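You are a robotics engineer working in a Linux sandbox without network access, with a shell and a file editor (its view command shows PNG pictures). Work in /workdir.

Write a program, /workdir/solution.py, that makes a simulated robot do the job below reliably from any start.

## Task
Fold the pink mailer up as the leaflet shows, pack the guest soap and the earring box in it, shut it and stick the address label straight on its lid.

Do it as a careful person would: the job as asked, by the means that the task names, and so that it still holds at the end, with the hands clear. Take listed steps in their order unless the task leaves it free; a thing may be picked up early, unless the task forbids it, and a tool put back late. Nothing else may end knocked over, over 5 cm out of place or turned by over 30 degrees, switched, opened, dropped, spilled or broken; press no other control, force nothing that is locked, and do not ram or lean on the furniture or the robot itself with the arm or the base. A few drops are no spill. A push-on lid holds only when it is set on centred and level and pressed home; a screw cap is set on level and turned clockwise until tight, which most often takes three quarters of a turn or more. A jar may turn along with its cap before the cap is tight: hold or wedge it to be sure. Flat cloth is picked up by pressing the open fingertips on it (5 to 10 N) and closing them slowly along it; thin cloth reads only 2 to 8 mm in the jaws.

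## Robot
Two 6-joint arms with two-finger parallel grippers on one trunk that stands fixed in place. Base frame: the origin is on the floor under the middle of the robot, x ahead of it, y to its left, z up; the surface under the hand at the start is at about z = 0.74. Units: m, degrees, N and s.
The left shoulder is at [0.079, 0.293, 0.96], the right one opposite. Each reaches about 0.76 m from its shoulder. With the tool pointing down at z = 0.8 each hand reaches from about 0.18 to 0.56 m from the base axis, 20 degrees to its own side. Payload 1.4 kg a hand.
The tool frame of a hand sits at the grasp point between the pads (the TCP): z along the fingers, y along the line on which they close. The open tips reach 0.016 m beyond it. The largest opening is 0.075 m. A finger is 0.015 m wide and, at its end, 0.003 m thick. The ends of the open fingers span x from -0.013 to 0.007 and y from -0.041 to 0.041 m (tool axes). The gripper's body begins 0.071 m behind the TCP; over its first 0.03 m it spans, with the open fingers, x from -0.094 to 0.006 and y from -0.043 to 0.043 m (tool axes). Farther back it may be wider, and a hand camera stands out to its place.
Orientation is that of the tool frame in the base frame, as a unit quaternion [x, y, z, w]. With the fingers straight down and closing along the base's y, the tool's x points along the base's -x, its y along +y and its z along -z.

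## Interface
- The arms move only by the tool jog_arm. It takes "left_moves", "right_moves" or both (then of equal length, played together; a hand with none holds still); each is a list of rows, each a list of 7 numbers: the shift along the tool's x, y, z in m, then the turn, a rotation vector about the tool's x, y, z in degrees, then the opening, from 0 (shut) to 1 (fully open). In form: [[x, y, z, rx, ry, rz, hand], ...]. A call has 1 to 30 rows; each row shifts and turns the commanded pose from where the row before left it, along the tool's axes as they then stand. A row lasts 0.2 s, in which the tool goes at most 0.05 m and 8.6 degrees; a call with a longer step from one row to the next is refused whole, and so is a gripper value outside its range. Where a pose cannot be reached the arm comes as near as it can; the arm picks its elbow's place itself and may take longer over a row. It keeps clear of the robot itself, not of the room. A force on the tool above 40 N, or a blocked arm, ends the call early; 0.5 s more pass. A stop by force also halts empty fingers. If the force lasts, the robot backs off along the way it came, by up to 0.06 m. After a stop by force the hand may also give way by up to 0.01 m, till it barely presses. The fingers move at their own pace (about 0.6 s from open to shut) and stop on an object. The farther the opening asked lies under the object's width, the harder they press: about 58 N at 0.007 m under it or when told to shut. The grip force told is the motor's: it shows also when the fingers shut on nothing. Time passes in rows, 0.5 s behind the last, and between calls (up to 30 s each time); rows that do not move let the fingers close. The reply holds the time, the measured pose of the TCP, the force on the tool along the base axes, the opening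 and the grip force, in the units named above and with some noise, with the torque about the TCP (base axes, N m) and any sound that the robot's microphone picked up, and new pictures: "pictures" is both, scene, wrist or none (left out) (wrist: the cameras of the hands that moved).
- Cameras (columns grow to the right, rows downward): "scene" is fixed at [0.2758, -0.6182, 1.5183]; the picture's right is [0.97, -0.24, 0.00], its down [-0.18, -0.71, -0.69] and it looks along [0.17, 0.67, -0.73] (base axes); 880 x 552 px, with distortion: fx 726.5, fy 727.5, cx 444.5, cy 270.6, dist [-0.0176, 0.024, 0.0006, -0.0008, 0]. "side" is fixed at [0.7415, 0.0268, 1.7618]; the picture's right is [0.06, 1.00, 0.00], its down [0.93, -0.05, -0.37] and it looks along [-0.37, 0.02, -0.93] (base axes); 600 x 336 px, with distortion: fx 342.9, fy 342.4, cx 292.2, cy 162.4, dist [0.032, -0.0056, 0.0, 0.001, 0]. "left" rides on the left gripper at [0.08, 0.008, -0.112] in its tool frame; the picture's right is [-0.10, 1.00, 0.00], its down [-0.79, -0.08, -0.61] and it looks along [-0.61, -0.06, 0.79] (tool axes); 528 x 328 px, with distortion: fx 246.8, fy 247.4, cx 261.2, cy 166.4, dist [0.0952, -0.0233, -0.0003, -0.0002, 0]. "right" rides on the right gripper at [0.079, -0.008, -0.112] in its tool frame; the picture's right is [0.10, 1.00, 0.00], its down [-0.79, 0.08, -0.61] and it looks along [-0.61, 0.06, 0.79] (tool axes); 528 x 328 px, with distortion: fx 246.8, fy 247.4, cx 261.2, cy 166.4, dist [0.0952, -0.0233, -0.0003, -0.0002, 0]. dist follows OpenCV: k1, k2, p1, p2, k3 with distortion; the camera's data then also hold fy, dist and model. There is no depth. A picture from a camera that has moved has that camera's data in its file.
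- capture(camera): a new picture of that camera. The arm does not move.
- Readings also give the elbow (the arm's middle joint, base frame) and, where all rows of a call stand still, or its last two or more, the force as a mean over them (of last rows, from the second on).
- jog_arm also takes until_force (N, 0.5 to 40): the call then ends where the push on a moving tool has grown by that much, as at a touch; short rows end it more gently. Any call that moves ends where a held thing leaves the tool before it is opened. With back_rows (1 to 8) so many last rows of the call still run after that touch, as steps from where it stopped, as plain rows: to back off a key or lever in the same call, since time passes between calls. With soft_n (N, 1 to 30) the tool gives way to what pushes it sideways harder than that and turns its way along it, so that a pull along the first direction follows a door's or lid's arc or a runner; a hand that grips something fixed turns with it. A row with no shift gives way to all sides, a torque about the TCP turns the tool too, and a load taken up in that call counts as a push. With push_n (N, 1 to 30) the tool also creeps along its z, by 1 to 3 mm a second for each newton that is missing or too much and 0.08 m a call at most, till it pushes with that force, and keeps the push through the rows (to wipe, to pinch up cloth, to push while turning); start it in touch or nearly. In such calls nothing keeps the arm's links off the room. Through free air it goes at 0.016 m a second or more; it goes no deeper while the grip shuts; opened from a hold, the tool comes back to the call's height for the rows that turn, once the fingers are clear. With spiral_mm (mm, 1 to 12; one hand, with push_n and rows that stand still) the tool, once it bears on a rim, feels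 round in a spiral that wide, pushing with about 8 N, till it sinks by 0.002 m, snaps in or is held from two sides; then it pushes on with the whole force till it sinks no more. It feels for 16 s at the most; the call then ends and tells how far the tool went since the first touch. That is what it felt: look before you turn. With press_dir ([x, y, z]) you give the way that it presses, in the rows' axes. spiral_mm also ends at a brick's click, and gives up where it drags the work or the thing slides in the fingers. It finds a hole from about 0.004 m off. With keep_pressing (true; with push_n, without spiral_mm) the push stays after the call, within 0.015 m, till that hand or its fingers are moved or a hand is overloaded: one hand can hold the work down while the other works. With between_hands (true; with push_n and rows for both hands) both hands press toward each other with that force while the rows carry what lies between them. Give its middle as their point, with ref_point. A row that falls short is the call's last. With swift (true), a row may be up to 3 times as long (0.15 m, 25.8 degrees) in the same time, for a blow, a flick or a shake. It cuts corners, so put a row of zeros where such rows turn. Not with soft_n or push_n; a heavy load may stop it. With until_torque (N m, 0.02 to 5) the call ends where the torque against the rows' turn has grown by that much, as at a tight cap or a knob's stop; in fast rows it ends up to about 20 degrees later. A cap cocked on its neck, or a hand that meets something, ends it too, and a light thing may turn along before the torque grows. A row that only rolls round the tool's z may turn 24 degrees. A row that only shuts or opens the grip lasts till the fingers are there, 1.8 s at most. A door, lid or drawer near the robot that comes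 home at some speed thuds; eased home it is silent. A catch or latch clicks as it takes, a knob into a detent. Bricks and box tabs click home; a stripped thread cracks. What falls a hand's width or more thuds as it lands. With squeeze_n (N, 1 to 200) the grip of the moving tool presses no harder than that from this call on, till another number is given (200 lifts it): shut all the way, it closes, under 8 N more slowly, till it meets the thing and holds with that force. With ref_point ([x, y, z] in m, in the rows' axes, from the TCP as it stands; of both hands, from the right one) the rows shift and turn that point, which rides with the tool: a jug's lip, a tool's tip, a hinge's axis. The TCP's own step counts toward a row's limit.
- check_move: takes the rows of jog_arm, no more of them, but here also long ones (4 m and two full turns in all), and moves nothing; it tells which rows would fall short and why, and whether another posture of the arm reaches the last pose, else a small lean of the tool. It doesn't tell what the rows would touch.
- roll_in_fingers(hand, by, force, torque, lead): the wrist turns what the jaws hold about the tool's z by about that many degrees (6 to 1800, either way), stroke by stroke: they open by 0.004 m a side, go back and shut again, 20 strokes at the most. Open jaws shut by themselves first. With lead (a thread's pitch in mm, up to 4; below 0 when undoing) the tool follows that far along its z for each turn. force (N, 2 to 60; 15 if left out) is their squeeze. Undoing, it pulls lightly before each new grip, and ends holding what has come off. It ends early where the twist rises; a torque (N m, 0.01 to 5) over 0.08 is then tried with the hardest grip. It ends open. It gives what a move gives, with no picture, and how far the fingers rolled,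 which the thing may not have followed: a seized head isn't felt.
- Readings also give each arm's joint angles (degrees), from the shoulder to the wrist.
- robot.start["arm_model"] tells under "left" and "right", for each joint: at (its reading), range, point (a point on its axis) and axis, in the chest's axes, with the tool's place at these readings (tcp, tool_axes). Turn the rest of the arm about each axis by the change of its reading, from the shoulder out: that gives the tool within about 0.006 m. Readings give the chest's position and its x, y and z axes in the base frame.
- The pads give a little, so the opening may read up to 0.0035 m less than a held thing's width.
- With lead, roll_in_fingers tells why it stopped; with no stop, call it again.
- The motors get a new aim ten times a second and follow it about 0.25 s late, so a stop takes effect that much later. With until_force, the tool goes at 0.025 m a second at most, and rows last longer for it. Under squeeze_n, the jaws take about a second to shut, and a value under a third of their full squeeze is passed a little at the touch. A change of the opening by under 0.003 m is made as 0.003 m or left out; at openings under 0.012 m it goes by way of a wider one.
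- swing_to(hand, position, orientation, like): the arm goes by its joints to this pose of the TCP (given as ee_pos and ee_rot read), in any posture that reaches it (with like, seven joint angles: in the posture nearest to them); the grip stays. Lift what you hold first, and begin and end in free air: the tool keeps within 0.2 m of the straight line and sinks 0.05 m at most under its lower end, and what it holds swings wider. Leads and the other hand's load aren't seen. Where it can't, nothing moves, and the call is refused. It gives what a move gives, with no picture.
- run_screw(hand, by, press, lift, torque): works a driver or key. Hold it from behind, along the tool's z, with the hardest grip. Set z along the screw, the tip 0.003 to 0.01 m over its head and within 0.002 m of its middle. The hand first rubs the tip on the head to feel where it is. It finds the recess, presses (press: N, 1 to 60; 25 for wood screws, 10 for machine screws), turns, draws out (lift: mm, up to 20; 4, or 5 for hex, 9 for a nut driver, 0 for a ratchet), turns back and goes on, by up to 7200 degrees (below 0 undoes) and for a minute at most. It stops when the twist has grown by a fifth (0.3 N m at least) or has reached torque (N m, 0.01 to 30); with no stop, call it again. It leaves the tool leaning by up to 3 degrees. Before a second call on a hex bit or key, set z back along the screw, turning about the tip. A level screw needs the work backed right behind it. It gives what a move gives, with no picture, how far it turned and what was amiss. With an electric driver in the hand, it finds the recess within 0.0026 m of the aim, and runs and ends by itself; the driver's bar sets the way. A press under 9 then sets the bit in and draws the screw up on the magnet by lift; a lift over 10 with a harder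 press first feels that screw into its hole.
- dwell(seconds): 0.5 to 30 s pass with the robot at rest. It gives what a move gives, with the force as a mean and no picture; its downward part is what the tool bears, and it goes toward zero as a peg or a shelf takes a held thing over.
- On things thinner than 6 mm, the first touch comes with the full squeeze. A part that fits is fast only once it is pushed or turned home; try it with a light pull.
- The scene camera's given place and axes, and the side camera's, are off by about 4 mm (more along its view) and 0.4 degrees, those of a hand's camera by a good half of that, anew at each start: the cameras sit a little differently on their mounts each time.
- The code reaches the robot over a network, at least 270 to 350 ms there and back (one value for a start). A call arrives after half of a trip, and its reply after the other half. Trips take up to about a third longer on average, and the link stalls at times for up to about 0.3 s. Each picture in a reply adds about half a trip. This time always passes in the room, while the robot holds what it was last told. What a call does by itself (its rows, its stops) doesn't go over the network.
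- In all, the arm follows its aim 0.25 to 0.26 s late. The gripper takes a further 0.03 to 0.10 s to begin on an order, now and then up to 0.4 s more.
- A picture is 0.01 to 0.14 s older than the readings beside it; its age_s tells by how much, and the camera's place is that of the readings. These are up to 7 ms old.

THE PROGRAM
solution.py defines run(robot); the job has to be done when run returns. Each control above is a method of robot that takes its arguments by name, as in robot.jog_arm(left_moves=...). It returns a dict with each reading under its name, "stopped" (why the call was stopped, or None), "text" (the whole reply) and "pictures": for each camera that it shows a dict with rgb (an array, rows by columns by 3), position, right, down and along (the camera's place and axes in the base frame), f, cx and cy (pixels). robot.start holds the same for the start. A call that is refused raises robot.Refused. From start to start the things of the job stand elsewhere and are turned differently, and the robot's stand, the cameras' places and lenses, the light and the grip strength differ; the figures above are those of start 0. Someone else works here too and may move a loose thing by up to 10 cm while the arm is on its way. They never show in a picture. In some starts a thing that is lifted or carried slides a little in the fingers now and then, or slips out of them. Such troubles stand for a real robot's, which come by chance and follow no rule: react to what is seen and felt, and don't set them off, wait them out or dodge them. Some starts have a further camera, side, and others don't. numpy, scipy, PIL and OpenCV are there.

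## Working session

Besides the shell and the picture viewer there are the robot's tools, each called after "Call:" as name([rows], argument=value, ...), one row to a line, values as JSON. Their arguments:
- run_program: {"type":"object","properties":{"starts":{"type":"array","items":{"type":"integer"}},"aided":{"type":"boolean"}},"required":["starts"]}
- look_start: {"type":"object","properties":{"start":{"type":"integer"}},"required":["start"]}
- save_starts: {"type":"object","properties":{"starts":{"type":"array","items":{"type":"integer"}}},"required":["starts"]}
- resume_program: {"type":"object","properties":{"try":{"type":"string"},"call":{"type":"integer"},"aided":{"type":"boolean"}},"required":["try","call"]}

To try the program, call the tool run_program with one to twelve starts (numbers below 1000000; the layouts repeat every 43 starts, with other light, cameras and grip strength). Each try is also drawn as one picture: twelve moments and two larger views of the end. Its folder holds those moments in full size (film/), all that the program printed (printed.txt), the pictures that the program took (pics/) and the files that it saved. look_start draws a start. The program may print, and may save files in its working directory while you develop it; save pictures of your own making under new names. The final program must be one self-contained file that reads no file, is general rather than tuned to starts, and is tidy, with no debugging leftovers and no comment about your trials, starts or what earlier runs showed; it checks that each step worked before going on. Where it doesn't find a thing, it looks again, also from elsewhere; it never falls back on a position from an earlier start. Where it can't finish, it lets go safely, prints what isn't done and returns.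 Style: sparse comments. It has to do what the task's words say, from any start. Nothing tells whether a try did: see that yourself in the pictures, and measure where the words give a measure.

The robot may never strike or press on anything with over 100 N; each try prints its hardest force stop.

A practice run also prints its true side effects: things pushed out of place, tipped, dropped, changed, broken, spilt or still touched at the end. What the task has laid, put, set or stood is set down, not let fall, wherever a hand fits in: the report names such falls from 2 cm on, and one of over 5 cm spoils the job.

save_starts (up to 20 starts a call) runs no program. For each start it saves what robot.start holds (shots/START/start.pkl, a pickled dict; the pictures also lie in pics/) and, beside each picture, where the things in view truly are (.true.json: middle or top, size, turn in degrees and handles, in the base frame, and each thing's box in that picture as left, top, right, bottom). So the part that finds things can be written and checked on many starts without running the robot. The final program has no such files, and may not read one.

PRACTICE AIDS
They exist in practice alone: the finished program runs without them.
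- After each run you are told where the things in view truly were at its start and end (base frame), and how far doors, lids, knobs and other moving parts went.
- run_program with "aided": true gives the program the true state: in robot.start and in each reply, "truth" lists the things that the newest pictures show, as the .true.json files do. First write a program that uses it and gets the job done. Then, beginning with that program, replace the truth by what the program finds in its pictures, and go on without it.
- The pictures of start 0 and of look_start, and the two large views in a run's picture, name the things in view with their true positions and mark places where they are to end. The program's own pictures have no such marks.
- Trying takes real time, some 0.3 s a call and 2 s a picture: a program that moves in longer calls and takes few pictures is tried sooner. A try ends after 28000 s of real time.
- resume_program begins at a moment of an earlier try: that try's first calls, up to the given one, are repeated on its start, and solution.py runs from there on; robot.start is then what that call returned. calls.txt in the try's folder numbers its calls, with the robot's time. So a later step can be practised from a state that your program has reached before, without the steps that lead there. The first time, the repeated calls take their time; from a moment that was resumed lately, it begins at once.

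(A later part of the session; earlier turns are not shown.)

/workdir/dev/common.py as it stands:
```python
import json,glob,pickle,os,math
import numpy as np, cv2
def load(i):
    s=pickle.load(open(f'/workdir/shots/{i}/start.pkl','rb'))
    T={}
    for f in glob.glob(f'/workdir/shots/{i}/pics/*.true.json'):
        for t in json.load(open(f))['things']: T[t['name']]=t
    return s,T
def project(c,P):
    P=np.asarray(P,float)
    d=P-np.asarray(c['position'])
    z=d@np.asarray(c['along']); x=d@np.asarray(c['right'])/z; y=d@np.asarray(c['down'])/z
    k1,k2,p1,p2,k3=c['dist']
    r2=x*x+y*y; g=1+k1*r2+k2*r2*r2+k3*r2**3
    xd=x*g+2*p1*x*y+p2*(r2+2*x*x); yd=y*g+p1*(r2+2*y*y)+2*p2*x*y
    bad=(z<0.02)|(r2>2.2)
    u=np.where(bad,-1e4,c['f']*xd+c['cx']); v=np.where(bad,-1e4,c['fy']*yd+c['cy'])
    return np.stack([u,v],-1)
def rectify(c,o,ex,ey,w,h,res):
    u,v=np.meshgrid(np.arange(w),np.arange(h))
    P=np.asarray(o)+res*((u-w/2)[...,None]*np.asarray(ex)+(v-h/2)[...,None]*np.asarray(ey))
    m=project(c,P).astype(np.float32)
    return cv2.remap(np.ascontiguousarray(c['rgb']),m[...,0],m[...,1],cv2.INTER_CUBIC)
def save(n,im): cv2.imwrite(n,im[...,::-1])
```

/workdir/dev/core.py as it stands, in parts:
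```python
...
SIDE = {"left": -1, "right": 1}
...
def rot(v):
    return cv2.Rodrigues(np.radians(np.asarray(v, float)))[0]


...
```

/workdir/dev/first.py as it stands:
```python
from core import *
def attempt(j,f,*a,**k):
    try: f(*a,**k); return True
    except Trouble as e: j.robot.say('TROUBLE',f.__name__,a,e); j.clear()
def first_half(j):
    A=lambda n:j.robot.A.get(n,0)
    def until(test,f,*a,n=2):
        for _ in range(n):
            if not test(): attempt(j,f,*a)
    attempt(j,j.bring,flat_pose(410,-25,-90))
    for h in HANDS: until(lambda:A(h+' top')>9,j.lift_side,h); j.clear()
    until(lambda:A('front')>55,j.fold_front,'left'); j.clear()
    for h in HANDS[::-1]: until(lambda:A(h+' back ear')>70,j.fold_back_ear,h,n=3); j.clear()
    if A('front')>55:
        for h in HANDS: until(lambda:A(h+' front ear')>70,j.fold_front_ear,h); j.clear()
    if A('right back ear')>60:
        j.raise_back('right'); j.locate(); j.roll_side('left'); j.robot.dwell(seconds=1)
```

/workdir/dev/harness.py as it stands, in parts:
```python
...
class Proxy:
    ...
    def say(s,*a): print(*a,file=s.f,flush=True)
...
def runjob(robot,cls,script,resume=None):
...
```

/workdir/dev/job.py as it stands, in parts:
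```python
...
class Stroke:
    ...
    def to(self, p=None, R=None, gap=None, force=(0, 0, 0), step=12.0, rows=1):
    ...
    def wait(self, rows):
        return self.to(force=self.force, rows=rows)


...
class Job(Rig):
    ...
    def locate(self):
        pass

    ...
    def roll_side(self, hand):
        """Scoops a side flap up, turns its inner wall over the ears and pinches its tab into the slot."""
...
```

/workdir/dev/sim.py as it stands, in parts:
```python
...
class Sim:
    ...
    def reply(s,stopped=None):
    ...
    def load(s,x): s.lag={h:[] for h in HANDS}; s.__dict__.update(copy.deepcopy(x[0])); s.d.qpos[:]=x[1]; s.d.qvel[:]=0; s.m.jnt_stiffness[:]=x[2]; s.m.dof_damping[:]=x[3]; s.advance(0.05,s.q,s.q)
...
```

```bash
cd /workdir; cat dev/harness.py dev/show.py dev/pics.py dev/local.py dev/sim.py dev/lo.sh dev/dry.py; ls runs
```

```text
"dev only: logging proxy, offline stand-in, clearance model"
import sys,os,time,pickle,glob,traceback; sys.path.insert(0,'/workdir/dev')
from core import *
import common
np.set_printoptions(suppress=True,precision=1,linewidth=220)
AB={'front wall':'front','back wall':'back','lid':'lid','tuck flap':'tuck'}
for h in HANDS:
    for a,b in (('front ear','front ear'),('back ear','back ear'),('lid wing','wing'),('outer wall','wall'),('wall top','top'),('inner wall','inner')): AB[f'{h} {a}']=f'{h} {b}'
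short=lambda n:(''.join(w[0] for w in n.split()).upper()+('g' if 'wing' in n else '')) if ' ' in n else n[0].upper()
def startno():
    m=re.search(r'start(\d+)',os.getcwd()); return int(m.group(1)) if m else 20
def truth_of(r):
    A={};M=None;O={}
    for t in r.get('truth') or []:
        n=t['name']
        if n=='pink mailer': M=t
        elif n.startswith('pink mailer ') and 'now' in t: A[AB.get(n[12:],n[12:])]=t['now']
        else: O[n]=t
    return M,A,O
def capsules(arm,q,gap):
    T,P,ax=arm.chain(q); C=[]; g=gap/2
    t=lambda *p:at(T,p)
    for s in (1,-1):
        C+=[('tip',t(-1,s*(g+2),12),t(-8,s*(g+4),-12),4),('finger',t(-8,s*(g+5),-15),t(-15,s*(g+10),-62),13),('finger',t(-18,s*(g+4),-15),t(-62,s*(g+8),-66),10)]
        C+=[('body',t(-16,s*24,-93),t(-72,s*24,-93),24)]
    C+=[('cam',t(80,0,-112),t(88,0,-124),20),('stalk',t(0,0,-125),t(80,0,-122),8),('motor',t(-43,0,-115),P[5],33),('j5',P[5],P[4],36),('j4',P[4],P[3],38),('fore',P[3],P[2],36),('upper',P[2],P[1],40)]
    return C
def segd(a,b,c,d):
    s=np.linspace(0,1,12)[:,None]; P=a+(b-a)*s; e=d-c; u=np.clip((P-c)@e/(e@e+1e-9),0,1); return np.linalg.norm(P-c-u[:,None]*e,axis=1).min()
def clearance(arms,q,gap):
    L,R=[capsules(arms[h],q[h],gap[h]) for h in HANDS]
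    A,B=[np.array([[c[1],c[2]] for c in C]) for C in (L,R)]; ra,rb=[np.array([c[3] for c in C]) for C in (L,R)]
    P=A[:,None,:1]+(A[:,None,1:]-A[:,None,:1])*np.linspace(0,1,12)[:,None]; c=B[None,:,:1]; e=B[None,:,1:]-c
    u=np.clip(((P-c)*e).sum(-1,keepdims=True)/((e*e).sum(-1,keepdims=True)+1e-9),0,1); D=np.linalg.norm(P-c-u*e,axis=-1).min(-1)-ra[:,None]-rb
    i,k=np.unravel_index(D.argmin(),D.shape); best=(round(D[i,k]),L[i][0],R[k][0])
    for C in (L,R):
        for n,a,b,r in C[:-1]:
            for p in (a,b): best=min(best,(round(np.hypot(p[0]-80,max(abs(p[1])-150,0))-r) if p[0]>80 or abs(p[1])>150 else -1,n,'trunk'))
    return best
class Proxy:
    def __init__(s,robot,n0=0):
        s.rb=robot; s.start=robot.start; s.Refused=robot.Refused; s.n=n0; s.log=[]; s.f=open('log.txt','w'); s.job=None; s.t0=time.time(); s.M=None; s.A={}; s.last=robot.start; s.states={}
        s.log.append(dict(robot.start,n=n0,tag='start',M=None))
    def say(s,*a): print(*a,file=s.f,flush=True)
    def __getattr__(s,name):
        def call(**k):
            s.snap()
            r=getattr(s.rb,name)(**k); s.n+=1; s.note(name,r,k); return r
        return call
    def snap(s):
        j=s.job
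        if j is not None:
            try: s.states[s.n]=pickle.dumps({k:v for k,v in j.__dict__.items() if k not in('robot','reply')})
            except Exception as e: pass
    def note(s,name,r,k):
        st=[f for f in traceback.extract_stack() if not f.filename.endswith('harness.py') and f.name not in('play','move','<module>','run','<lambda>','view','_run_code','_run_module_code','run_path','_run_module_as_main')]
        tag=f'{st[-1].name}:{st[-1].lineno}' if st else ''
        if 'left_ee_pos' in r: s.last=r
        M,A,O=truth_of(r); s.A.update(A); j=s.job; out=[f"{s.n} {s.last['clock']:.0f}s {tag}"]; Mj=getattr(j,'M',None)
        if j is not None and Mj is not None and name!='capture':
            keep=j.reply; j.reply=s.last
            for h in HANDS:
                if h+'_moves' in k or name!='jog_arm':
                    out.append(f"{h[0]}{at(inv(Mj)@j.tool(h),TIP)} F{np.round(Mj[:3,:3].T@np.array(s.last[h+'_contact_force'])).astype(int)} w{j.width(h):.1f}")
            j.reply=keep
        if M is not None and Mj is not None:
            d=inv(Mj)@flat_pose(1000*M['centre'][0],1000*M['centre'][1],M['yaw']); out.append(f"M({d[0,3]:.0f},{d[1,3]:.0f},{yaw_of(d):.0f}"+(f",t{M['tilt']})" if M['tilt'] else ')'))
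        out.append(' '.join(f"{short(n)}={v:.0f}" for n,v in sorted(A.items())))
        if r.get('stopped'): out.append('STOP '+r['stopped'][11:75])
        for key,v in r.items():
            if 'reach' in key or 'sound' in key or 'hits' in key or 'microphone' in key: out.append(f'!! {key[:22]}: {str(v)[:150]}')
        s.say(*out); s.log.append(dict({**s.last,'pictures':{}},**r,n=s.n,tag=tag,M=Mj,wall=time.time()-s.t0,kw=k,A=dict(s.A)))
    def close(s):
        s.snap(); s.say('wall',round(time.time()-s.t0)); pickle.dump(s.log,open('log.pkl','wb')); pickle.dump(s.states,open('states.pkl','wb'))
def runjob(robot,cls,script,resume=None):
    p=Proxy(robot,resume[1] if resume else 0)
    if resume:
        j=cls.__new__(cls); j.__dict__.update(pickle.loads(pickle.load(open(f'/workdir/runs/{resume[0]}/states.pkl','rb'))[resume[1]])); j.robot=p; j.reply=robot.start
        if 'left_ee_pos' not in j.reply: j.reply=p.last=[e for e in pickle.load(open(f'/workdir/runs/{resume[0]}/log.pkl','rb')) if e['n']==resume[1]][0]
    else: j=cls(p)
    p.job=j
    if isinstance(robot,Fake): cls.sight=lambda *a,**k:None
    try: script(j)
    except Exception:
        p.say(traceback.format_exc()[-900:])
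        if isinstance(robot,Fake): traceback.print_exc()
    p.close()
class Fake:
    "arms follow the rows exactly; reports reach and arm-arm clearance"
    class Refused(Exception): pass
    def __init__(s,start,resume=None):
        st,T=common.load(start); s.start=dict(st); s.pics=st['pictures']; rig=Rig(s); s.arms=rig.arms; s.T=dict(rig.aim); s.n=0
        if resume:
            s.start=dict([e for e in pickle.load(open(f'/workdir/runs/{resume[0]}/log.pkl','rb')) if e['n']==resume[1]][0]); s.n=resume[1]
            S=pickle.loads(pickle.load(open(f'/workdir/runs/{resume[0]}/states.pkl','rb'))[resume[1]]); s.T=dict(S['aim']); s.arms=S['arms']
        s.r={k:v for k,v in s.start.items() if k.startswith(HANDS) and 'reach' not in k}; s.r.update(clock=0,pictures={},stopped=None); s.trace=[]
    def jog_arm(s,**k):
        r=dict(s.r); s.n+=1; n=max(len(k.get(h+'_moves',[])) for h in HANDS); q={h:np.array(r[h+'_joint angles'])[Arm.JOINTS] for h in HANDS}; worst=(999,); assert 0<n<=30
        for i in range(n):
            for h in HANDS:
                if h+'_moves' not in k: continue
                row=np.array(k[h+'_moves'][i]); assert np.linalg.norm(row[:3])<=0.05 and (np.linalg.norm(row[3:6])<=8.6),row
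                s.T[h]=s.T[h]@nudge(row[:6]*[1000,1000,1000,1,1,1]); r[h+'_width']=row[6]*0.075
                try: q[h]=s.arms[h].joints_for(s.T[h],q[h],-0.3) if not s.arms[h].error.any() else s.arms[h].solve(s.T[h],q[h])
                except Unreachable: print('SHORT',s.n,i,h,q[h])
            gap={h:r[h+'_width']*1000 for h in HANDS}; worst=min(worst,clearance(s.arms,q,gap)+(i,)); s.trace.append((s.n,dict(q),gap))
        if worst[0]<60: print('call',s.n,'clearance',worst)
        for h in HANDS: r[h+'_joint angles']=np.insert(q[h],2,0); r[h+'_ee_pos']=s.T[h][:3,3]/1000; r[h+'_ee_rot']=Rotation.from_matrix(s.T[h][:3,:3]).as_quat()
        r['clock']+=0.2*n+0.9; s.r=r; return r
    def capture(s,camera): return {'pictures':{camera:s.pics.get(camera,s.pics['scene'])}}
    def dwell(s,seconds): return s.r
    def swing_to(s,**k): return s.r
def true_M(j):
    M,_,_=truth_of(j.reply)
    return None if M is None else flat_pose(1000*M['centre'][0],1000*M['centre'][1],M['yaw'])
class Aided:
    "locate() from the truth, shifted as the calibration saw it"
    def lock(j):
        T=true_M(j); j.bias=np.eye(4) if T is None else j.M@inv(T)
    def locate(j,*a,**k):
        if true_M(j) is not None: j.M=j.bias@true_M(j)
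        j.angles=dict(j.robot.A)
    def lifted(j,name):
        A=j.robot.A; return sum(A.get(n,0) for n in ([name] if 'inner' not in name else [name[:-5]+x for x in('inner','top','wall')]))>12
"show.py RUN [regex]: log lines with only the angles that changed"
import sys,glob,re
for d in sorted(glob.glob(f'/workdir/runs/{sys.argv[1]}*')):
    print('==',d.split('/')[-1]); last={}; cur={}
    for l in open(d+'/log.txt'):
        l=l.rstrip(); cur.update(re.findall(r' ([A-Za-z]{1,3})=(-?\d+)',l))
        if re.match(r'\d+ \d+s',l):
            ch={k:v for k,v in sorted(cur.items()) if abs(int(v)-int(last.get(k,0)))>1}
            l=re.sub(r' [A-Za-z]{1,3}=-?\d+','',l); l=re.sub(r'(-?\d+\.\d?)(?=[ \]])',lambda m:str(round(float(m.group(1)))),l); l=re.sub(r' +\]',']',re.sub(r'\[ +','[',re.sub(' +',' ',l)))
            l=re.sub(r'[lr]\[-?2[01]\d -?\d+ 1[34]\d\] F\[[^\]]*\] w7[45] ','',l)+' '+' '.join(f'{k}={v}' for k,v in ch.items())
            if len(sys.argv)<3 or re.search(sys.argv[2],l) or 'STOP' in l or '!!' in l: print(l[:230]); last.update(ch)
        elif len(sys.argv)<3 or not l.startswith('  ') or re.search(sys.argv[2],l): print(l[:230])
"pics.py RUN n:cam n:cam ... [s=scale] [w=cols]"
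import sys,pickle,numpy as np,cv2
L={e['n']:e for e in pickle.load(open(f'/workdir/runs/{sys.argv[1]}/log.pkl','rb'))}; o=dict(a.split('=') for a in sys.argv[2:] if '=' in a); sc=float(o.get('s',1)); ims=[]
for a in sys.argv[2:]:
    if '=' in a: continue
    n,c=a.split(':'); c={'l':'left','r':'right','s':'scene','d':'side'}[c]; p=L[int(n)]['pictures'].get(c)
    im=np.zeros((328,528,3),np.uint8) if p is None else np.ascontiguousarray(p['rgb']); im=cv2.resize(im,(int(528*sc),int(328*sc)),interpolation=cv2.INTER_CUBIC if sc>1 else cv2.INTER_AREA); cv2.putText(im,a,(4,14),0,.5,(255,255,0),1); ims.append(im)
W=int(o.get('w',3)); ims+=[ims[0]*0]*(-len(ims)%W); cv2.imwrite('/workdir/out/a.png',np.vstack([np.hstack(ims[i:i+W]) for i in range(0,len(ims),W)])[...,::-1])
"run job scripts in the stand-in; perception is replaced by the truth plus noise"
import sys; sys.path.insert(0,'/workdir/dev')
from harness import *
from sim import Sim
from job import *
os.makedirs('/tmp/dry',exist_ok=True); os.chdir('/tmp/dry')
Sim.clearance=staticmethod(clearance)
class Local(Job):
    lifted=Aided.lifted
    noise=0
    def locate(j,*a,**k):
        s=j.robot.rb; M=s.mailer(); n=s.rng.normal(size=3)*j.noise*[1,1,.4]; j.M=flat_pose(M[0,3]+n[0],M[1,3]+n[1],yaw_of(M)+n[2]); j.angles=s.angles()
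def make(x=390,y=0,yaw=-90,quiet=False,noise=0,**kw):
    kw.setdefault('things',{'guest soap':flat_pose(420,330,20),'earring box':flat_pose(330,350,50)})
    s=Sim(20,M=flat_pose(x,y,yaw),**kw); p=Proxy(s); j=Local(p); p.job=j; j.noise=noise; j.locate(); p.snap=lambda:None
    if not quiet: p.f=sys.stdout; s.film=[]
    return s,j
def angles(s): return {short(n):round(v) for n,v in s.angles().items() if abs(v)>1.5}
"dev only: rough local stand-in (own MuJoCo model) for trying motions quickly"
import sys; sys.path.insert(0,'/workdir/dev')
from core import *
import mujoco, common, copy
LONG={'front':'front wall','back':'back wall','lid':'lid','tuck':'tuck flap'}
for h in HANDS:
    for a,b in (('front ear','front ear'),('back ear','back ear'),('lid wing','wing'),('outer wall','wall'),('wall top','top'),('inner wall','inner')): LONG[f'{h} {b}']=f'{h} {a}'
S=lambda v:' '.join(f'{x:.7g}' for x in np.ravel(v))
quat=lambda R:Rotation.from_matrix(R).as_quat()[[3,0,1,2]]
KPM=0.0065; SAT=float(__import__('os').environ.get('SAT',12))
K=vec(270,400,300,17,14,9); PHI=vec(.05,.2,.1,.6,.6,.7)
def prism(shape,z0,z1): return np.array([(x,y,z) for x,y in shape for z in (z0,z1)])/1000
class Sim:
    class Refused(Exception): pass
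    links=0
    def trace(s,names,calls):
        for n in names: print(n,' '.join(f'{np.degrees(q[s.hq[s.names.index(n)]]):.0f}' for c,t,q in s.frames if c in calls))
    clearance=staticmethod(lambda *a:(999,))
    def __init__(s,start=20,M=None,seed=0,err=0.0,keep=0.55,mu=1.3,mucard=0.35,tc=0.006,errors=None,things=None,angles=None,impratio=10,noslip=0,low=0,spin=0.01,pics=False):
        st,TR=common.load(start); s.rng=rng=np.random.default_rng(seed); s.st=st; s.keep=keep; s.pics=pics
        class R: start=st
        rig=Rig(R); s.arms=rig.arms; s.aim=dict(rig.aim); s.q={h:s.arms[h].solve(s.aim[h],rig.joints(h)) for h in HANDS}
        s.err=errors or {h:rng.normal(size=6)*err*vec(.4,.3,.3,1,1,1) for h in HANDS}
        t=TR['pink mailer']; M=flat_pose(1000*t['centre'][0],1000*t['centre'][1],t['yaw']) if M is None else M
        A=[];W=[];ACT=[]
        def mesh(n,V): A.append(f'<mesh name="{n}" vertex="{S(V)}"/>'); return f'type="mesh" mesh="{n}"'
        def panel(name,origin):
            par,pt,ax,shape=PANELS[name]; o=np.zeros(2) if par is None else np.array(pt,float); sh=np.array(shape,float)
            area=cv2.contourArea(sh.astype(np.float32))*1e-6; n=name.replace(' ','_')
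            if par is None: x=f'<body name="base" pos="{S(at(M,(0,0,1.5))/1000)}" quat="{S(quat(M[:3,:3]))}"><freejoint/>'
            else:
                d=(sh-o)@np.cross(Z,ax)[:2]; L=np.ptp(sh[abs(d)<.01]@ax[:2]); k=KPM*L*(0.5 if 'inner' in name or 'top' in name else 1)
                x=f'<body name="{n}" pos="{S(np.r_[o-origin,0]/1000)}"><joint name="{n}" axis="{S(ax)}" range="{low} 172" stiffness="{k}" damping="{k*0.01}" armature="2e-5" solreflimit="0.004 1"/>'
            x+=f'<geom name="{n}" {mesh(n,prism(sh-o,-1.5,1.5))} mass="{area*0.45}" friction="{mucard}" rgba=".9 .6 .7 1" contype="1" conaffinity="7"/>'
            return x+''.join(panel(c,o) for c in PANELS if PANELS[c][0]==name)+'</body>'
        W.append(panel('base',np.zeros(2)))
        s.things=things or {n:flat_pose(1000*TR[n]['centre'][0],1000*TR[n]['centre'][1],TR[n]['yaw']) for n in ('guest soap','earring box')}
        for n,size,m,c in (('guest soap',(35,22.5,9),.06,'.9 .8 .3 1'),('earring box',(25,25,9),.02,'.2 .6 .6 1')):
            T=s.things[n]; W.append(f'<body name="{n}" pos="{S(at(T,(0,0,9))/1000)}" quat="{S(quat(T[:3,:3]))}"><freejoint/><geom name="{n}" type="box" size="{S(vec(*size)/1000)}" mass="{m}" friction="0.5" rgba="{c}" contype="1" conaffinity="7"/></body>')
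        for h in HANDS:
            arm=s.arms[h]; x='';last=np.zeros(3); P=arm.points
            for i in range(6):
                x+=f'<body gravcomp="1" pos="{S((P[i]-last)/1000)}"><joint name="{h}{i}" axis="{S(arm.axes[i])}" ref="{arm.home[i]}" armature="{(.2,.2,.1,.01,.005,.003)[i]}" damping="{K[i]*0.08}" frictionloss="{K[i]*np.radians(PHI[i])}" solreffriction="0.004 1" solimpfriction="0.99 0.999 0.001"/><inertial pos="0 0 0" mass="{(.5,1,1,.6,.4,.3)[i]}" diaginertia=".001 .001 .001"/>'; last=P[i]
                if 1<=i<5: x+=f'<geom name="{h} link{i}" type="capsule" fromto="0 0 0 {S((P[i+1]-P[i])/1000)}" size="0.036" class="arm" group="1"/>'
                ACT.append(f'<position joint="{h}{i}" kp="{K[i]}"/>')
            x+=f'<body name="{h}" gravcomp="1" pos="{S((arm.tool[:3,3]-last)/1000)}" quat="{S(quat(arm.tool[:3,:3]))}"><inertial pos="-.04 0 -.1" mass=".5" diaginertia=".001 .001 .001"/>'
            x+=f'<geom name="{h} palm" type="box" pos="-.044 0 -.086" size=".05 .043 .015" class="arm"/><geom name="{h} motor" type="cylinder" pos="-.043 0 -.134" size=".033 .033" class="arm"/><geom name="{h} cam" type="box" pos=".088 0 -.126" size=".014 .02 .012" class="arm"/><geom name="{h} stalk" type="capsule" fromto="0 0 -.125 .075 0 -.128" size=".007" class="arm"/>'
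            for k,sg in enumerate((1,-1)):
                x+=f'<body gravcomp="1"><joint name="{h}f{k}" type="slide" axis="0 {sg} 0" range="0 0.0375" armature="0.3" damping="100"/><inertial pos="0 0 -.03" mass=".05" diaginertia="1e-4 1e-4 1e-4"/>'
                for m,secs in enumerate((((16,-6,5.5,3),(11,-10,7,3.4),(0,-18,7,4.6),(-10,-24.5,7.5,6.4)),((-10,-24.5,7.5,6.4),(-71,-65,8,28)))):
                    V=[(xx,sg*y,z) for z,a,b,t in secs for xx in (a,b) for y in (0,t)]
                    x+=f'<geom name="{h} finger{k}{m}" {mesh(f"{h}{k}{m}",np.array(V)/1000)} class="arm"/>'
                x+='</body>'; ACT.append(f'<position joint="{h}f{k}" kp="16000" forcerange="-58 58"/>')
            W.append(x+'</body>'*7)
        EQ=''.join(f'<joint joint1="{h}f0" joint2="{h}f1" solref="0.004 1"/>' for h in HANDS)
        xml=f'''<mujoco><option timestep="0.001" integrator="implicitfast" cone="elliptic" impratio="{impratio}" noslip_iterations="{noslip}"><flag multiccd="enable"/></option>
<default><geom solref="{tc} 1" solimp="0.95 0.99 0.001"/><default class="arm"><geom contype="2" conaffinity="0" condim="4" friction="{mu} {spin}" rgba=".25 .25 .28 1" mass="0"/></default></default>
<asset>{''.join(A)}</asset><worldbody><geom name="table" type="plane" pos="0 0 .74" size="2 2 1" friction="0.35" contype="4" conaffinity="3" rgba=".8 .65 .4 1"/>{''.join(W)}</worldbody><equality>{EQ}</equality><actuator>{''.join(ACT)}</actuator></mujoco>'''
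        s.m=m=mujoco.MjModel.from_xml_string(xml); s.d=d=mujoco.MjData(m)
        s.names=[n for n in PANELS if n!='base']; s.hq=np.array([m.joint(n.replace(' ','_')).qposadr[0] for n in s.names]); s.hj=np.array([m.joint(n.replace(' ','_')).id for n in s.names]); s.rest=np.zeros(len(s.names))
        s.jq={h:np.array([m.joint(f'{h}{i}').qposadr[0] for i in range(6)]) for h in HANDS}; s.fq={h:m.joint(h+'f0').qposadr[0] for h in HANDS}
        s.lag={h:[] for h in HANDS}; s.gap={h:75. for h in HANDS}; s.gaim=dict(s.gap); s.squeeze={h:58 for h in HANDS}; s.latched=set(); s.sounds=[]; s.frames=[]; s.film=None; s.hits={}; s.peak=0
        for h in HANDS: d.qpos[s.jq[h]]=np.radians(s.q[h]+s.err[h]); d.qpos[s.fq[h]:s.fq[h]+2]=.0375
        for n,a in (angles or {}).items(): i=s.names.index(n); s.rest[i]=a; d.qpos[s.hq[i]]=np.radians(a)
        s.advance(0.3,s.q,s.q); s.start={**st,**s.reply()}; s.start['pictures']={}
    def advance(s,dur,q0,q1):
        m,d=s.m,s.d; n=int(round(dur/0.01))
        for i in range(n):
            for k,h in enumerate(HANDS):
                s.lag[h].append(q0[h]+(q1[h]-q0[h])*(i+1)/n); s.lag[h]=s.lag[h][-12:]; d.ctrl[8*k:8*k+6]=np.radians(s.lag[h][0]+s.err[h]); s.gap[h]+=np.clip(s.gaim[h]-s.gap[h],-1.25,1.25); d.ctrl[8*k+6:8*k+8]=(s.gap[h]-(3 if s.gaim[h]==0 else 0))/2000
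            a=np.degrees(d.qpos[s.hq]); m.qpos_spring[s.hq]=np.radians(a-SAT*np.tanh((a-s.rest)/SAT)); mujoco.mj_step(m,d,10); a=np.degrees(d.qpos[s.hq])
            free=np.array([n.split()[0] not in s.latched or n.split()[-1] not in('wall','top','inner') for n in s.names]) if s.latched else True
            s.rest=np.where(free,np.minimum(np.maximum(s.rest,np.where(a>9,s.keep*(a-9),-99)),a+9),s.rest)
            if i%5==0:
                for h in HANDS:
                    I=[s.names.index(f'{h} {x}') for x in('wall','top','inner')]
                    if h not in s.latched and a[I[0]]>80 and a[I].sum()>255:
                        x=at(panel_poses(dict(zip(s.names,a)))[h+' inner'],(SIDE[h]*221,0,1.5))
                        if abs(x[0])>85 and x[2]<6: s.latched.add(h); s.rest[I]=90; m.jnt_stiffness[s.hj[I]]*=60; m.dof_damping[m.jnt_dofadr[s.hj[I]]]*=10; s.sounds.append('click')
                for c in d.contact[:d.ncon] if s.film is not None else ():
                    a,b=sorted((m.geom(c.geom1).name,m.geom(c.geom2).name),key=lambda n:' ' not in n or not n.startswith(HANDS))
                    if a.startswith(HANDS) and ' ' in a: s.hits[(a.rstrip('01') if 'link' in a else a[:-1] if 'finger' in a else a,b)]=1
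        if s.film is not None: s.frames.append((len(s.film),d.time,d.qpos.copy()))
    def force(s,h):
        m,d=s.m,s.d; F=np.zeros(3); f=np.zeros(6)
        for i,c in enumerate(d.contact[:d.ncon]):
            for g,sg in ((c.geom1,-1),(c.geom2,1)):
                if m.geom(g).name.startswith(h+' '): mujoco.mj_contactForce(m,d,i,f); F+=sg*c.frame.reshape(3,3).T@f[:3]
        return F
    def body(s,n): b=s.d.body(n); return pose(b.xpos*1000,b.xmat.reshape(3,3))
    def mailer(s): return s.body('base')@pose((0,0,-1.5))
    def angles(s): return dict(zip(s.names,np.degrees(s.d.qpos[s.hq])))
    def reply(s,stopped=None):
        r=dict(clock=s.d.time,stopped=stopped,pictures={},text='')
        for h in HANDS:
            q=np.degrees(s.d.qpos[s.jq[h]])-s.err[h]; T=s.arms[h].forward(q)
            r.update({h+'_ee_pos':T[:3,3]/1000,h+'_ee_rot':Rotation.from_matrix(T[:3,:3]).as_quat(),h+'_joint angles':np.insert(q,2,0),h+'_contact_force':s.force(h),h+'_moment':np.zeros(3),h+'_width':2*s.d.qpos[s.fq[h]]})
        info=lambda n,T:dict(name=n,centre=T[:3,3]/1000,yaw=yaw_of(T),tilt=int(np.degrees(np.arccos(min(1,T[2,2])))))
        r['truth']=[info('pink mailer',s.body('base'))]+[info(n,s.body(n)) for n in s.things]+[dict(name='pink mailer '+LONG[n],now=a) for n,a in s.angles().items()]
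        if s.sounds: r['sound']=' '.join(s.sounds); s.sounds=[]
        if s.hits: r['hits']=' '.join(sorted(f"{a[0]}.{a.split()[1].replace('finger','f')}>{''.join(w[0] for w in b.split('_')).upper() if '_' in b else b[:5]}" for a,b in s.hits)); s.hits={}
        return r
    def jog_arm(s,left_moves=None,right_moves=None,pictures='none',squeeze_n=None):
        rows={h:v for h,v in zip(HANDS,(left_moves,right_moves)) if v}; n=len(next(iter(rows.values()))); assert 0<n<=30
        if s.film is not None: s.film.append(n)
        for h in rows:
            if squeeze_n: k=8*HANDS.index(h); s.m.actuator_forcerange[k+6:k+8]=vec(-1,1)*min(squeeze_n,58)
        s.advance(0.2,s.q,s.q); short=None; near=(999,)
        for i in range(n):
            q=dict(s.q)
            for h,v in rows.items():
                row=np.array(v[i]); assert np.linalg.norm(row[:3])<=0.05 and np.linalg.norm(row[3:6])<=8.6,row
                s.aim[h]=s.aim[h]@nudge(row[:6]*[1000,1000,1000,1,1,1]); s.gaim[h]=row[6]*75
                try: q[h]=s.arms[h].joints_for(s.aim[h],q[h],-0.3)
                except Unreachable: short=f'{h} row {i+1}'
            s.advance(0.2,s.q,q); s.q=q; near=min(near,s.clearance(s.arms,q,s.gap)+(i,)); s.peak=max(s.peak,*(np.linalg.norm(s.force(h)) for h in rows))
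        s.advance(0.45,s.q,s.q); r=s.reply(); s.advance(0.2,s.q,s.q)
        if short: r['out of reach']=short
        if s.peak>38: r['hits']=r.get('hits','')+f' FORCE {s.peak:.0f}'
        if near[0]<32: r['hits']=r.get('hits','')+f' NEAR {near}'
        s.peak=0
        return r
    def swing_to(s,**k): return s.reply()
    def dwell(s,seconds): s.advance(seconds,s.q,s.q); return s.reply()
    def save(s): return copy.deepcopy({k:getattr(s,k) for k in('aim','q','rest','gap','gaim','latched')}),s.d.qpos.copy(),s.m.jnt_stiffness.copy(),s.m.dof_damping.copy()
    def load(s,x): s.lag={h:[] for h in HANDS}; s.__dict__.update(copy.deepcopy(x[0])); s.d.qpos[:]=x[1]; s.d.qvel[:]=0; s.m.jnt_stiffness[:]=x[2]; s.m.dof_damping[:]=x[3]; s.advance(0.05,s.q,s.q)
    def rays(s,eye,V):
        n=len(V); g=np.zeros(n,np.int32); t=np.zeros(n); N=np.zeros(3*n)
        mujoco.mj_multiRay(s.m,s.d,eye/1000,V.ravel(),np.array([1,s.links,0,0,0,0],np.uint8),1,-1,g,t,N,n,10.); N=N.reshape(-1,3)
        return g,t,s.m.geom_rgba[g,:3]*(0.62+0.38*N@unit((-.3,.45,.8)))[:,None]*(g>=0)[:,None]
    def shot(s,M,target,frm,span=260,w=300,hh=225,dist=900):
        eye=at(M,np.array(target)+dist*unit(frm)); z=unit(at(M,target)-eye); x=unit(np.cross(z,Z)); y=np.cross(z,x)
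        u,v=np.meshgrid(np.arange(w)-w/2,np.arange(hh)-hh/2); V=z+(u[...,None]*x+v[...,None]*y)*span/w/dist
        g,t,c=s.rays(eye,V.reshape(-1,3)); im=(c.reshape(hh,w,3)*255).astype(np.uint8); g=g.reshape(hh,w)
        im[:-1,:-1][(g[:-1,:-1]!=g[1:,:-1])|(g[:-1,:-1]!=g[:-1,1:])]//=2
        return im
    def sheet(s,M,calls,target,frm,count=15,span=260,name='out/a.png'):
        F=[f for f in s.frames if f[0] in calls]; F=[F[i] for i in sorted(set(np.linspace(0,len(F)-1,count).round().astype(int)))]; keep=s.d.qpos.copy(); ims=[]
        for c,t,q in F:
            s.d.qpos[:]=q; mujoco.mj_kinematics(s.m,s.d); im=s.shot(M,target,frm,span); cv2.putText(im,f'{c} {t:.1f}',(4,14),0,.45,(255,255,0),1); ims.append(im)
        s.d.qpos[:]=keep; mujoco.mj_forward(s.m,s.d); W=5 if len(ims)>12 else 4; ims+=[ims[0]*0]*(-len(ims)%W)
        common.save('/workdir/'+name,np.vstack([np.hstack(ims[i:i+W]) for i in range(0,len(ims),W)]))
python3 $1 > /tmp/o.txt 2>&1; cp /tmp/o.txt /workdir/runs/zz/log.txt; python3 /workdir/dev/show.py zz "${2:-.}" | sed -E 's/([lr])\.f[01]>/\1>/g; s/([lr]>[A-Za-z]+) (([lr]>[A-Za-z]+ )*)\1 /\1 \2/g; s/([lr]>[A-Za-z]+) (([lr]>[A-Za-z]+ )*)\1 /\1 \2/g; s/!! hits://'
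import sys,os; sys.path.insert(0,'/workdir/dev'); sys.path.insert(0,'/workdir')
os.makedirs('/tmp/dry',exist_ok=True); os.chdir('/tmp/dry')
import solution, harness
f=harness.Fake(int(sys.argv[1]) if len(sys.argv)>1 else 20,getattr(solution,'RES',None)); solution.run(f); print('calls',f.n,'sim time',round(f.r['clock']))
004_start20
005_start1
006_start20
006_start4
007_start20
008_start20
009_start20
010_start20
011_start20
012_start20
013_start20
014_start20
015_start20
016_start20
017_start20
018_start106
018_start149
018_start192
018_start20
018_start235
018_start63
019_start0
019_start18
019_start20
019_start38
019_start61
019_start63
020_start18
020_start20
020_start38
020_start63
021_start18
021_start20
021_start61
021_start63
022_start13
022_start18
022_start20
022_start33
022_start38
023_start18
023_start20
023_start33
023_start38
024_start18
024_start20
024_start33
024_start38
025_start13
025_start18
025_start20
025_start4
026_start18
zz
```

View /workdir/out/leaf.png

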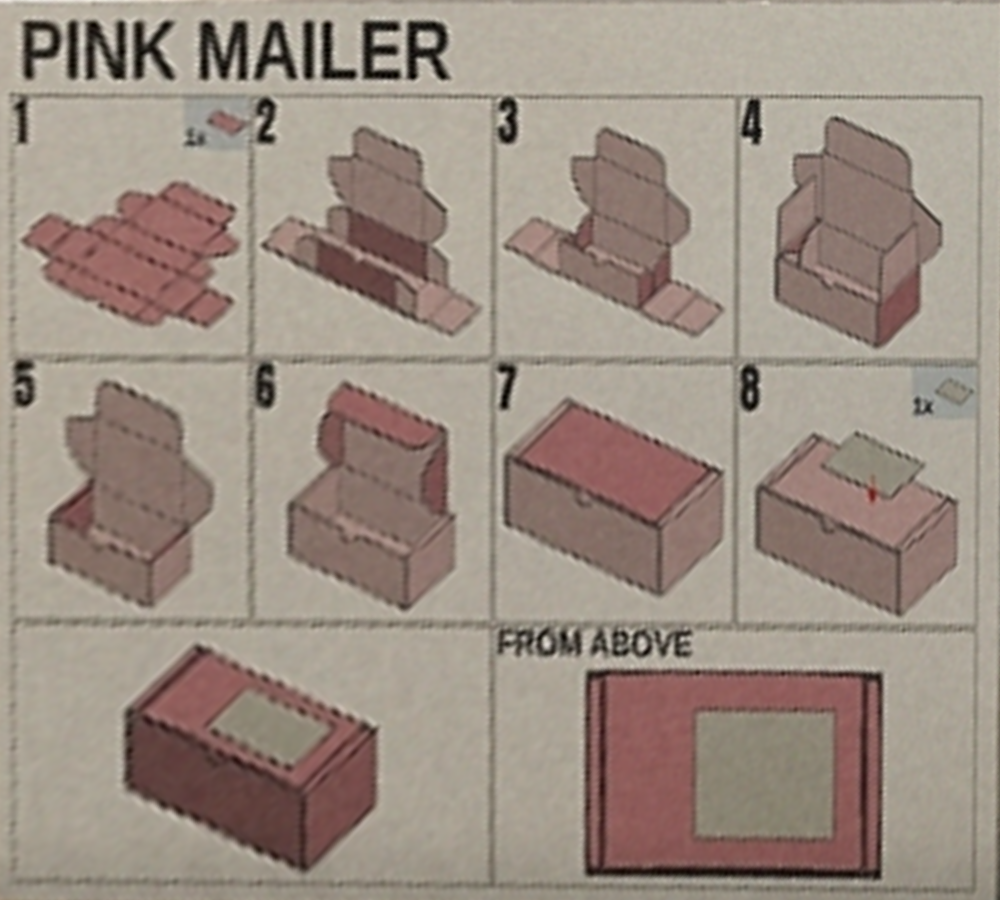

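```bash
cd /workdir; python3 dev/show.py 026; python3 dev/pics.py 026_start18 105:l 106:l 107:l 108:l 109:l 110:l s=1 w=3; python3 - <<'E'
import pickle
L=pickle.load(open('/workdir/runs/026_start18/log.pkl','rb'))
for e in L:
    if e['n'] in (107,):
        for t in e['truth']: print(t)
        print(e['text'][:1500])
E
```

```text
== 026_start18
104 294s roll_side:336 l[-238 2 8] F[0 -1 3] w0 M(-12,-0,2) B=89 F=83 LI=6 LT=15 RBE=90 RFE=96 RI=13 RT=9
105 300s roll_side:340 l[-78 4 56] F[-2 -2 5] w66 M(-12,-0,2) LBE=91 LFE=94 LI=19 LT=61 LW=90
106 304s roll_side:343 l[-75 6 20] F[0 -1 3] w35 M(-10,-0,3) LFE=90 LI=62 LT=90
107 307s roll_side:344 l[-88 8 20] F[3 -1 1] w8 M(-9,-0,3) LI=110 LT=70 RBE=92
108 309s script:13 l[-89 7 18] F[4 2 -1] w15 M(-9,-0,3) LI=107
109 310s script:14 l[-97 5 16] F[5 4 -4] w30 M(-9,-0,3) 
110 314s script:15 l[-89 4 17] F[-2 -3 11] w8 M(-11,1,2) LI=111
111 316s let_go:348 r[90 21 43] F[-1 1 -1] w10 M(-11,1,2) B=86
112 318s let_go:349 r[85 -28 91] F[-3 2 -2] w20 M(-11,1,2) B=84
113 321s script:17 M(-11,1,2) 
114 325s roll_side:336 r[236 0 8] F[1 -1 2] w0 M(-12,-0,2) B=81
115 331s roll_side:340 r[76 1 55] F[3 -2 5] w67 M(-12,1,3) RBE=103 RFE=110 RI=32 RT=49 RW=92
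116 335s roll_side:343 r[77 6 20] F[1 -1 3] w35 M(-12,1,3) RBE=89 RFE=90 RI=75 RT=78 RW=88
117 343s roll_side:344 r[88 6 19] F[-1 1 0] w9 M(-13,1,3) RI=111 RT=69 RW=90
118 345s let_go:348 r[91 6 18] F[-5 3 -2] w15 M(-13,1,3) 
119 347s let_go:349 r[99 -33 76] F[-3 4 -1] w30 M(-13,1,2) RBE=87 RI=68 RT=44 RW=53
120 349s let_go:348 l[-92 4 17] F[0 -2 1] w13 M(-15,-1,2) LI=107 RW=51
121 351s let_go:349 l[-90 -34 74] F[1 3 -2] w30 M(-31,-23,11,t16) LBE=89 LI=90 LT=64
122 353s clear:178 l[-90 -34 107] F[1 1 -4] w28 M(-37,-36,4,t25) LI=92 LT=62
123 355s clear:178 r[99 -36 108] F[1 0 -2] w30 M(-38,-37,3,t24) LT=58 LW=88 RI=65 RT=42
124 357s clear:179 M(-45,-17,-4,t48) LBE=80 LI=64 LT=44 LW=52 RW=49
125 357s script:20 M(-45,-17,-4,t48) 
wall 313
{'name': 'pink mailer', 'centre': [0.397, -0.033, 0.742], 'size': [0.186, 0.103, 0.003], 'yaw': -92.0, 'tilt': 0, 'foot_top_z': [0.74, 0.743]}
{'name': 'guest soap', 'centre': [0.591, 0.206, 0.749], 'size': [0.07, 0.045, 0.018], 'yaw': 6.0, 'tilt': 0, 'foot_top_z': [0.74, 0.758]}
{'name': 'earring box', 'centre': [0.331, 0.255, 0.749], 'size': [0.05, 0.05, 0.018], 'yaw': -107.0, 'tilt': 0, 'foot_top_z': [0.74, 0.758]}
{'name': 'address label', 'centre': [0.414, -0.447, 0.815], 'size': [0.09, 0.066, 0.0], 'yaw': -123.0, 'tilt': 0, 'foot_top_z': [0.815, 0.816]}
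{'name': 'pink mailer left outer wall', 'centre': [0.401, 0.06, 0.772], 'moves': 'turns', 'axis': [1.0, -0.04, 0.0], 'pivot': [0.401, 0.06, 0.742], 'now': 90.0, 'shut_open': [90.0, 0.0]}
{'name': 'pink mailer left inner wall', 'centre': [0.4, 0.054, 0.775], 'handles': [[0.4, 0.054, 0.753]], 'moves': 'turns', 'axis': [1.0, -0.04, 0.0], 'pivot': [0.4, 0.054, 0.805], 'now': 110.5, 'shut_open': [90.0, 0.0]}
{'name': 'pink mailer left front ear', 'centre': [0.368, 0.058, 0.773], 'handles': [[0.385, 0.058, 0.771]], 'moves': 'turns', 'axis': [0.11, 0.0, -0.99], 'pivot': [0.345, 0.059, 0.773], 'now': 89.5, 'shut_open': [90.0, 0.0]}
{'name': 'pink mailer right back ear', 'centre': [0.423, -0.123, 0.771], 'handles': [[0.406, -0.122, 0.767]], 'moves': 'turns', 'axis': [-0.01, 0.0, -1.0], 'pivot': [0.445, -0.125, 0.773], 'now': 91.7, 'shut_open': [90.0, 0.0]}
{'name': 'pink mailer left back ear', 'centre': [0.43, 0.056, 0.771], 'handles': [[0.413, 0.057, 0.767]], 'moves': 'turns', 'axis': [0.01, 0.0, 1.0], 'pivot': [0.452, 0.055, 0.773], 'now': 89.5, 'shut_open': [90.0, 0.0]}
{'name': 'pink mailer left wall top', 'centre': [0.4, 0.057, 0.804], 'moves': 'turns', 'axis': [1.0, -0.04, 0.0], 'pivot': [0.401, 0.06, 0.803], 'now': 69.5, 'shut_open': [90.0, 0.0]}
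{'name': 'pink mailer right front ear', 'centre': [0.361, -0.119, 0.773], 'handles': [[0.379, -0.118, 0.771]], 'moves': 'turns', 'axis': [-0.11, 0.0, 0.99], 'pivot': [0.339, -0.121, 0.773], 'now': 95.8, 'shut_open': [90.0, 0.0]}
{'name': 'pink mailer right outer wall', 'centre': [0.392, -0.157, 0.742], 'moves': 'turns', 'axis': [-1.0, 0.04, 0.0], 'pivot': [0.393, -0.126, 0.742], 'now': 0.7, 'shut_open': [90.0, 0.0]}
{'name': 'pink mailer right lid wing', 'centre': [0.446, -0.139, 0.853], 'handles': [[0.445, -0.161, 0.862]], 'moves': 'turns', 'axis': [-0.01, 0.0, -1.0], 'pivot': [0.447, -0.117, 0.851], 'now': 0.1, 'shut_open': [90.0, 0.0]}
{'name': 'pink mailer right wall top', 'centre': [0.391, -0.191, 0.743], 'moves': 'turns', 'axis': [-1.0, 0.04, 0.0], 'pivot': [0.391, -0.187, 0.742], 'now': 9.3, 'shut_open': [90.0, 0.0]}
{'name': 'pink mailer back wall', 'centre': [0.449, -0.035, 0.772], 'moves': 'turns', 'axis': [-0.04, -1.0, 0.0], 'pivot': [0.448, -0.035, 0.741], 'now': 89.3, 'shut_open': [90.0, 0.0]}
{'name': 'pink mailer left lid wing', 'centre': [0.454, 0.069, 0.852], 'handles': [[0.455, 0.091, 0.862]], 'moves': 'turns', 'axis': [0.01, 0.0, 1.0], 'pivot': [0.453, 0.047, 0.851], 'now': 0.0, 'shut_open': [90.0, 0.0]}
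clock: 307.2
left_ee_pos: [0.4016, 0.0658, 0.763]
left_ee_rot: [0.036, 0.964, 0.012, 0.264]
left_contact_force: [-1.0, -2.5, 1.1]
left_mean force: [-0.48, -2.3, 1.42]
left_moment: [0.12, -0.27, 0.12]
left_width: 0.0084
left_grasp_force: 52.8
left_joint angles: [39.0, 35.1, 0.0, 114.4, 5.8, 108.9, 30.5]
left_elbow: [0.193, 0.192, 1.176]
right_ee_pos: [0.4, -0.114, 0.7995]
right_ee_rot: [0.05, 0.913, 0.019, 0.404]
right_contact_force: [-3.1, -0.8, 15.6]
right_mean force: [-3.08, -0.88, 13.95]
right_moment: [0.05, -0.14, -0.06]
right_width: 0.002
right_grasp_force: 53.3
right_joint angles: [36.5, 20.8, 0.0, 138.3, -20.4, 116.4, 32.7]
right_elbow: [0.151, -0.232, 1.2069]
left joints allow a turn about the tool's z of: [150.0, -90.0]
chest position: [-0.0002, 0.0001, 0.9602]
chest axes: [[1.0, 0.0, 0.0003], [0.0, 1.0, 0.0], [-0.0003, 0.0, 1.0]]
```

View /workdir/out/a.png

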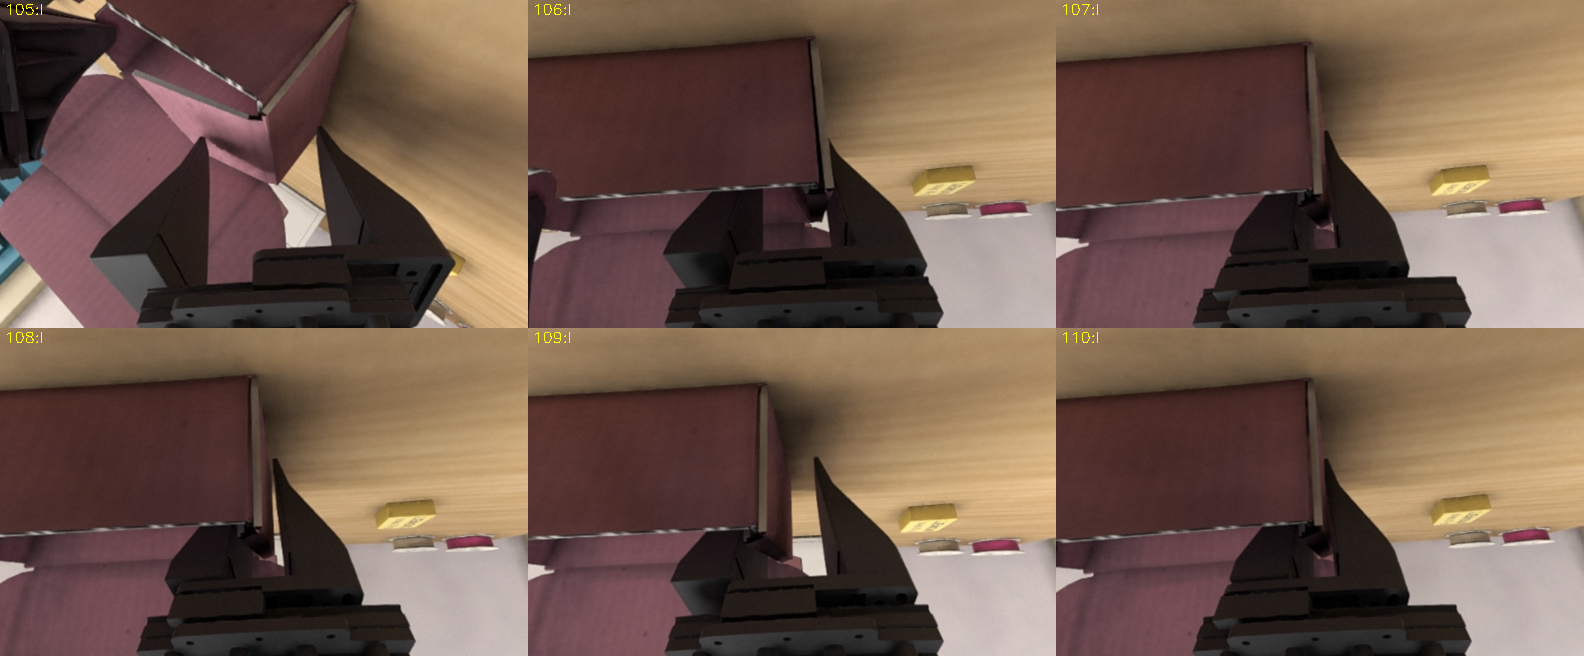

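```bash
cd /workdir; cat > solution.py <<'E'
import sys; sys.path.insert(0,'/workdir/dev')
from harness import *
from job import *
from first import *
RES=('025_start18',103)
class J(Aided,Job): pass
def script(j):
    A=lambda n:j.robot.A.get(n,0)
    def seat(hand):
        s=SIDE[hand]; ok=lambda:A(hand+' top')>82
        st=j.roll_side(hand)
        for sq in (20,9):
            j.run(st.wait(3),squeeze_n=sq,pictures='wrist'); j.robot.say('  grip',j.reply[hand+'_grasp_force'])
            if ok(): return st
        for f in (10,18,26):
            j.run(st.to(force=-f*Z,rows=2).wait(1),pictures='wrist')
            if ok(): return st
        j.run(st.to(rows=2),squeeze_n=200)
        for a in (8,8,-16,-8):
            j.run(st.to(R=rot(Y*s*a)@st.R,rows=3).wait(1),pictures='wrist')
            if ok(): return st
        return st
    j.locate()
    st=seat('left')
    j.run(st.to(gap=16).wait(1),pictures='wrist',squeeze_n=200)
    j.run(st.to(st.p+X*8,gap=34).wait(1),pictures='wrist')
def run(robot): runjob(robot,J,script,RES)
E
python3 dev/dry.py 18
```

```text
call 117 clearance (50, 'j4', 'body', 2)
call 118 clearance (58, 'j4', 'body', 0)
call 119 clearance (59, 'j4', 'body', 0)
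calls 119 sim time 36
```

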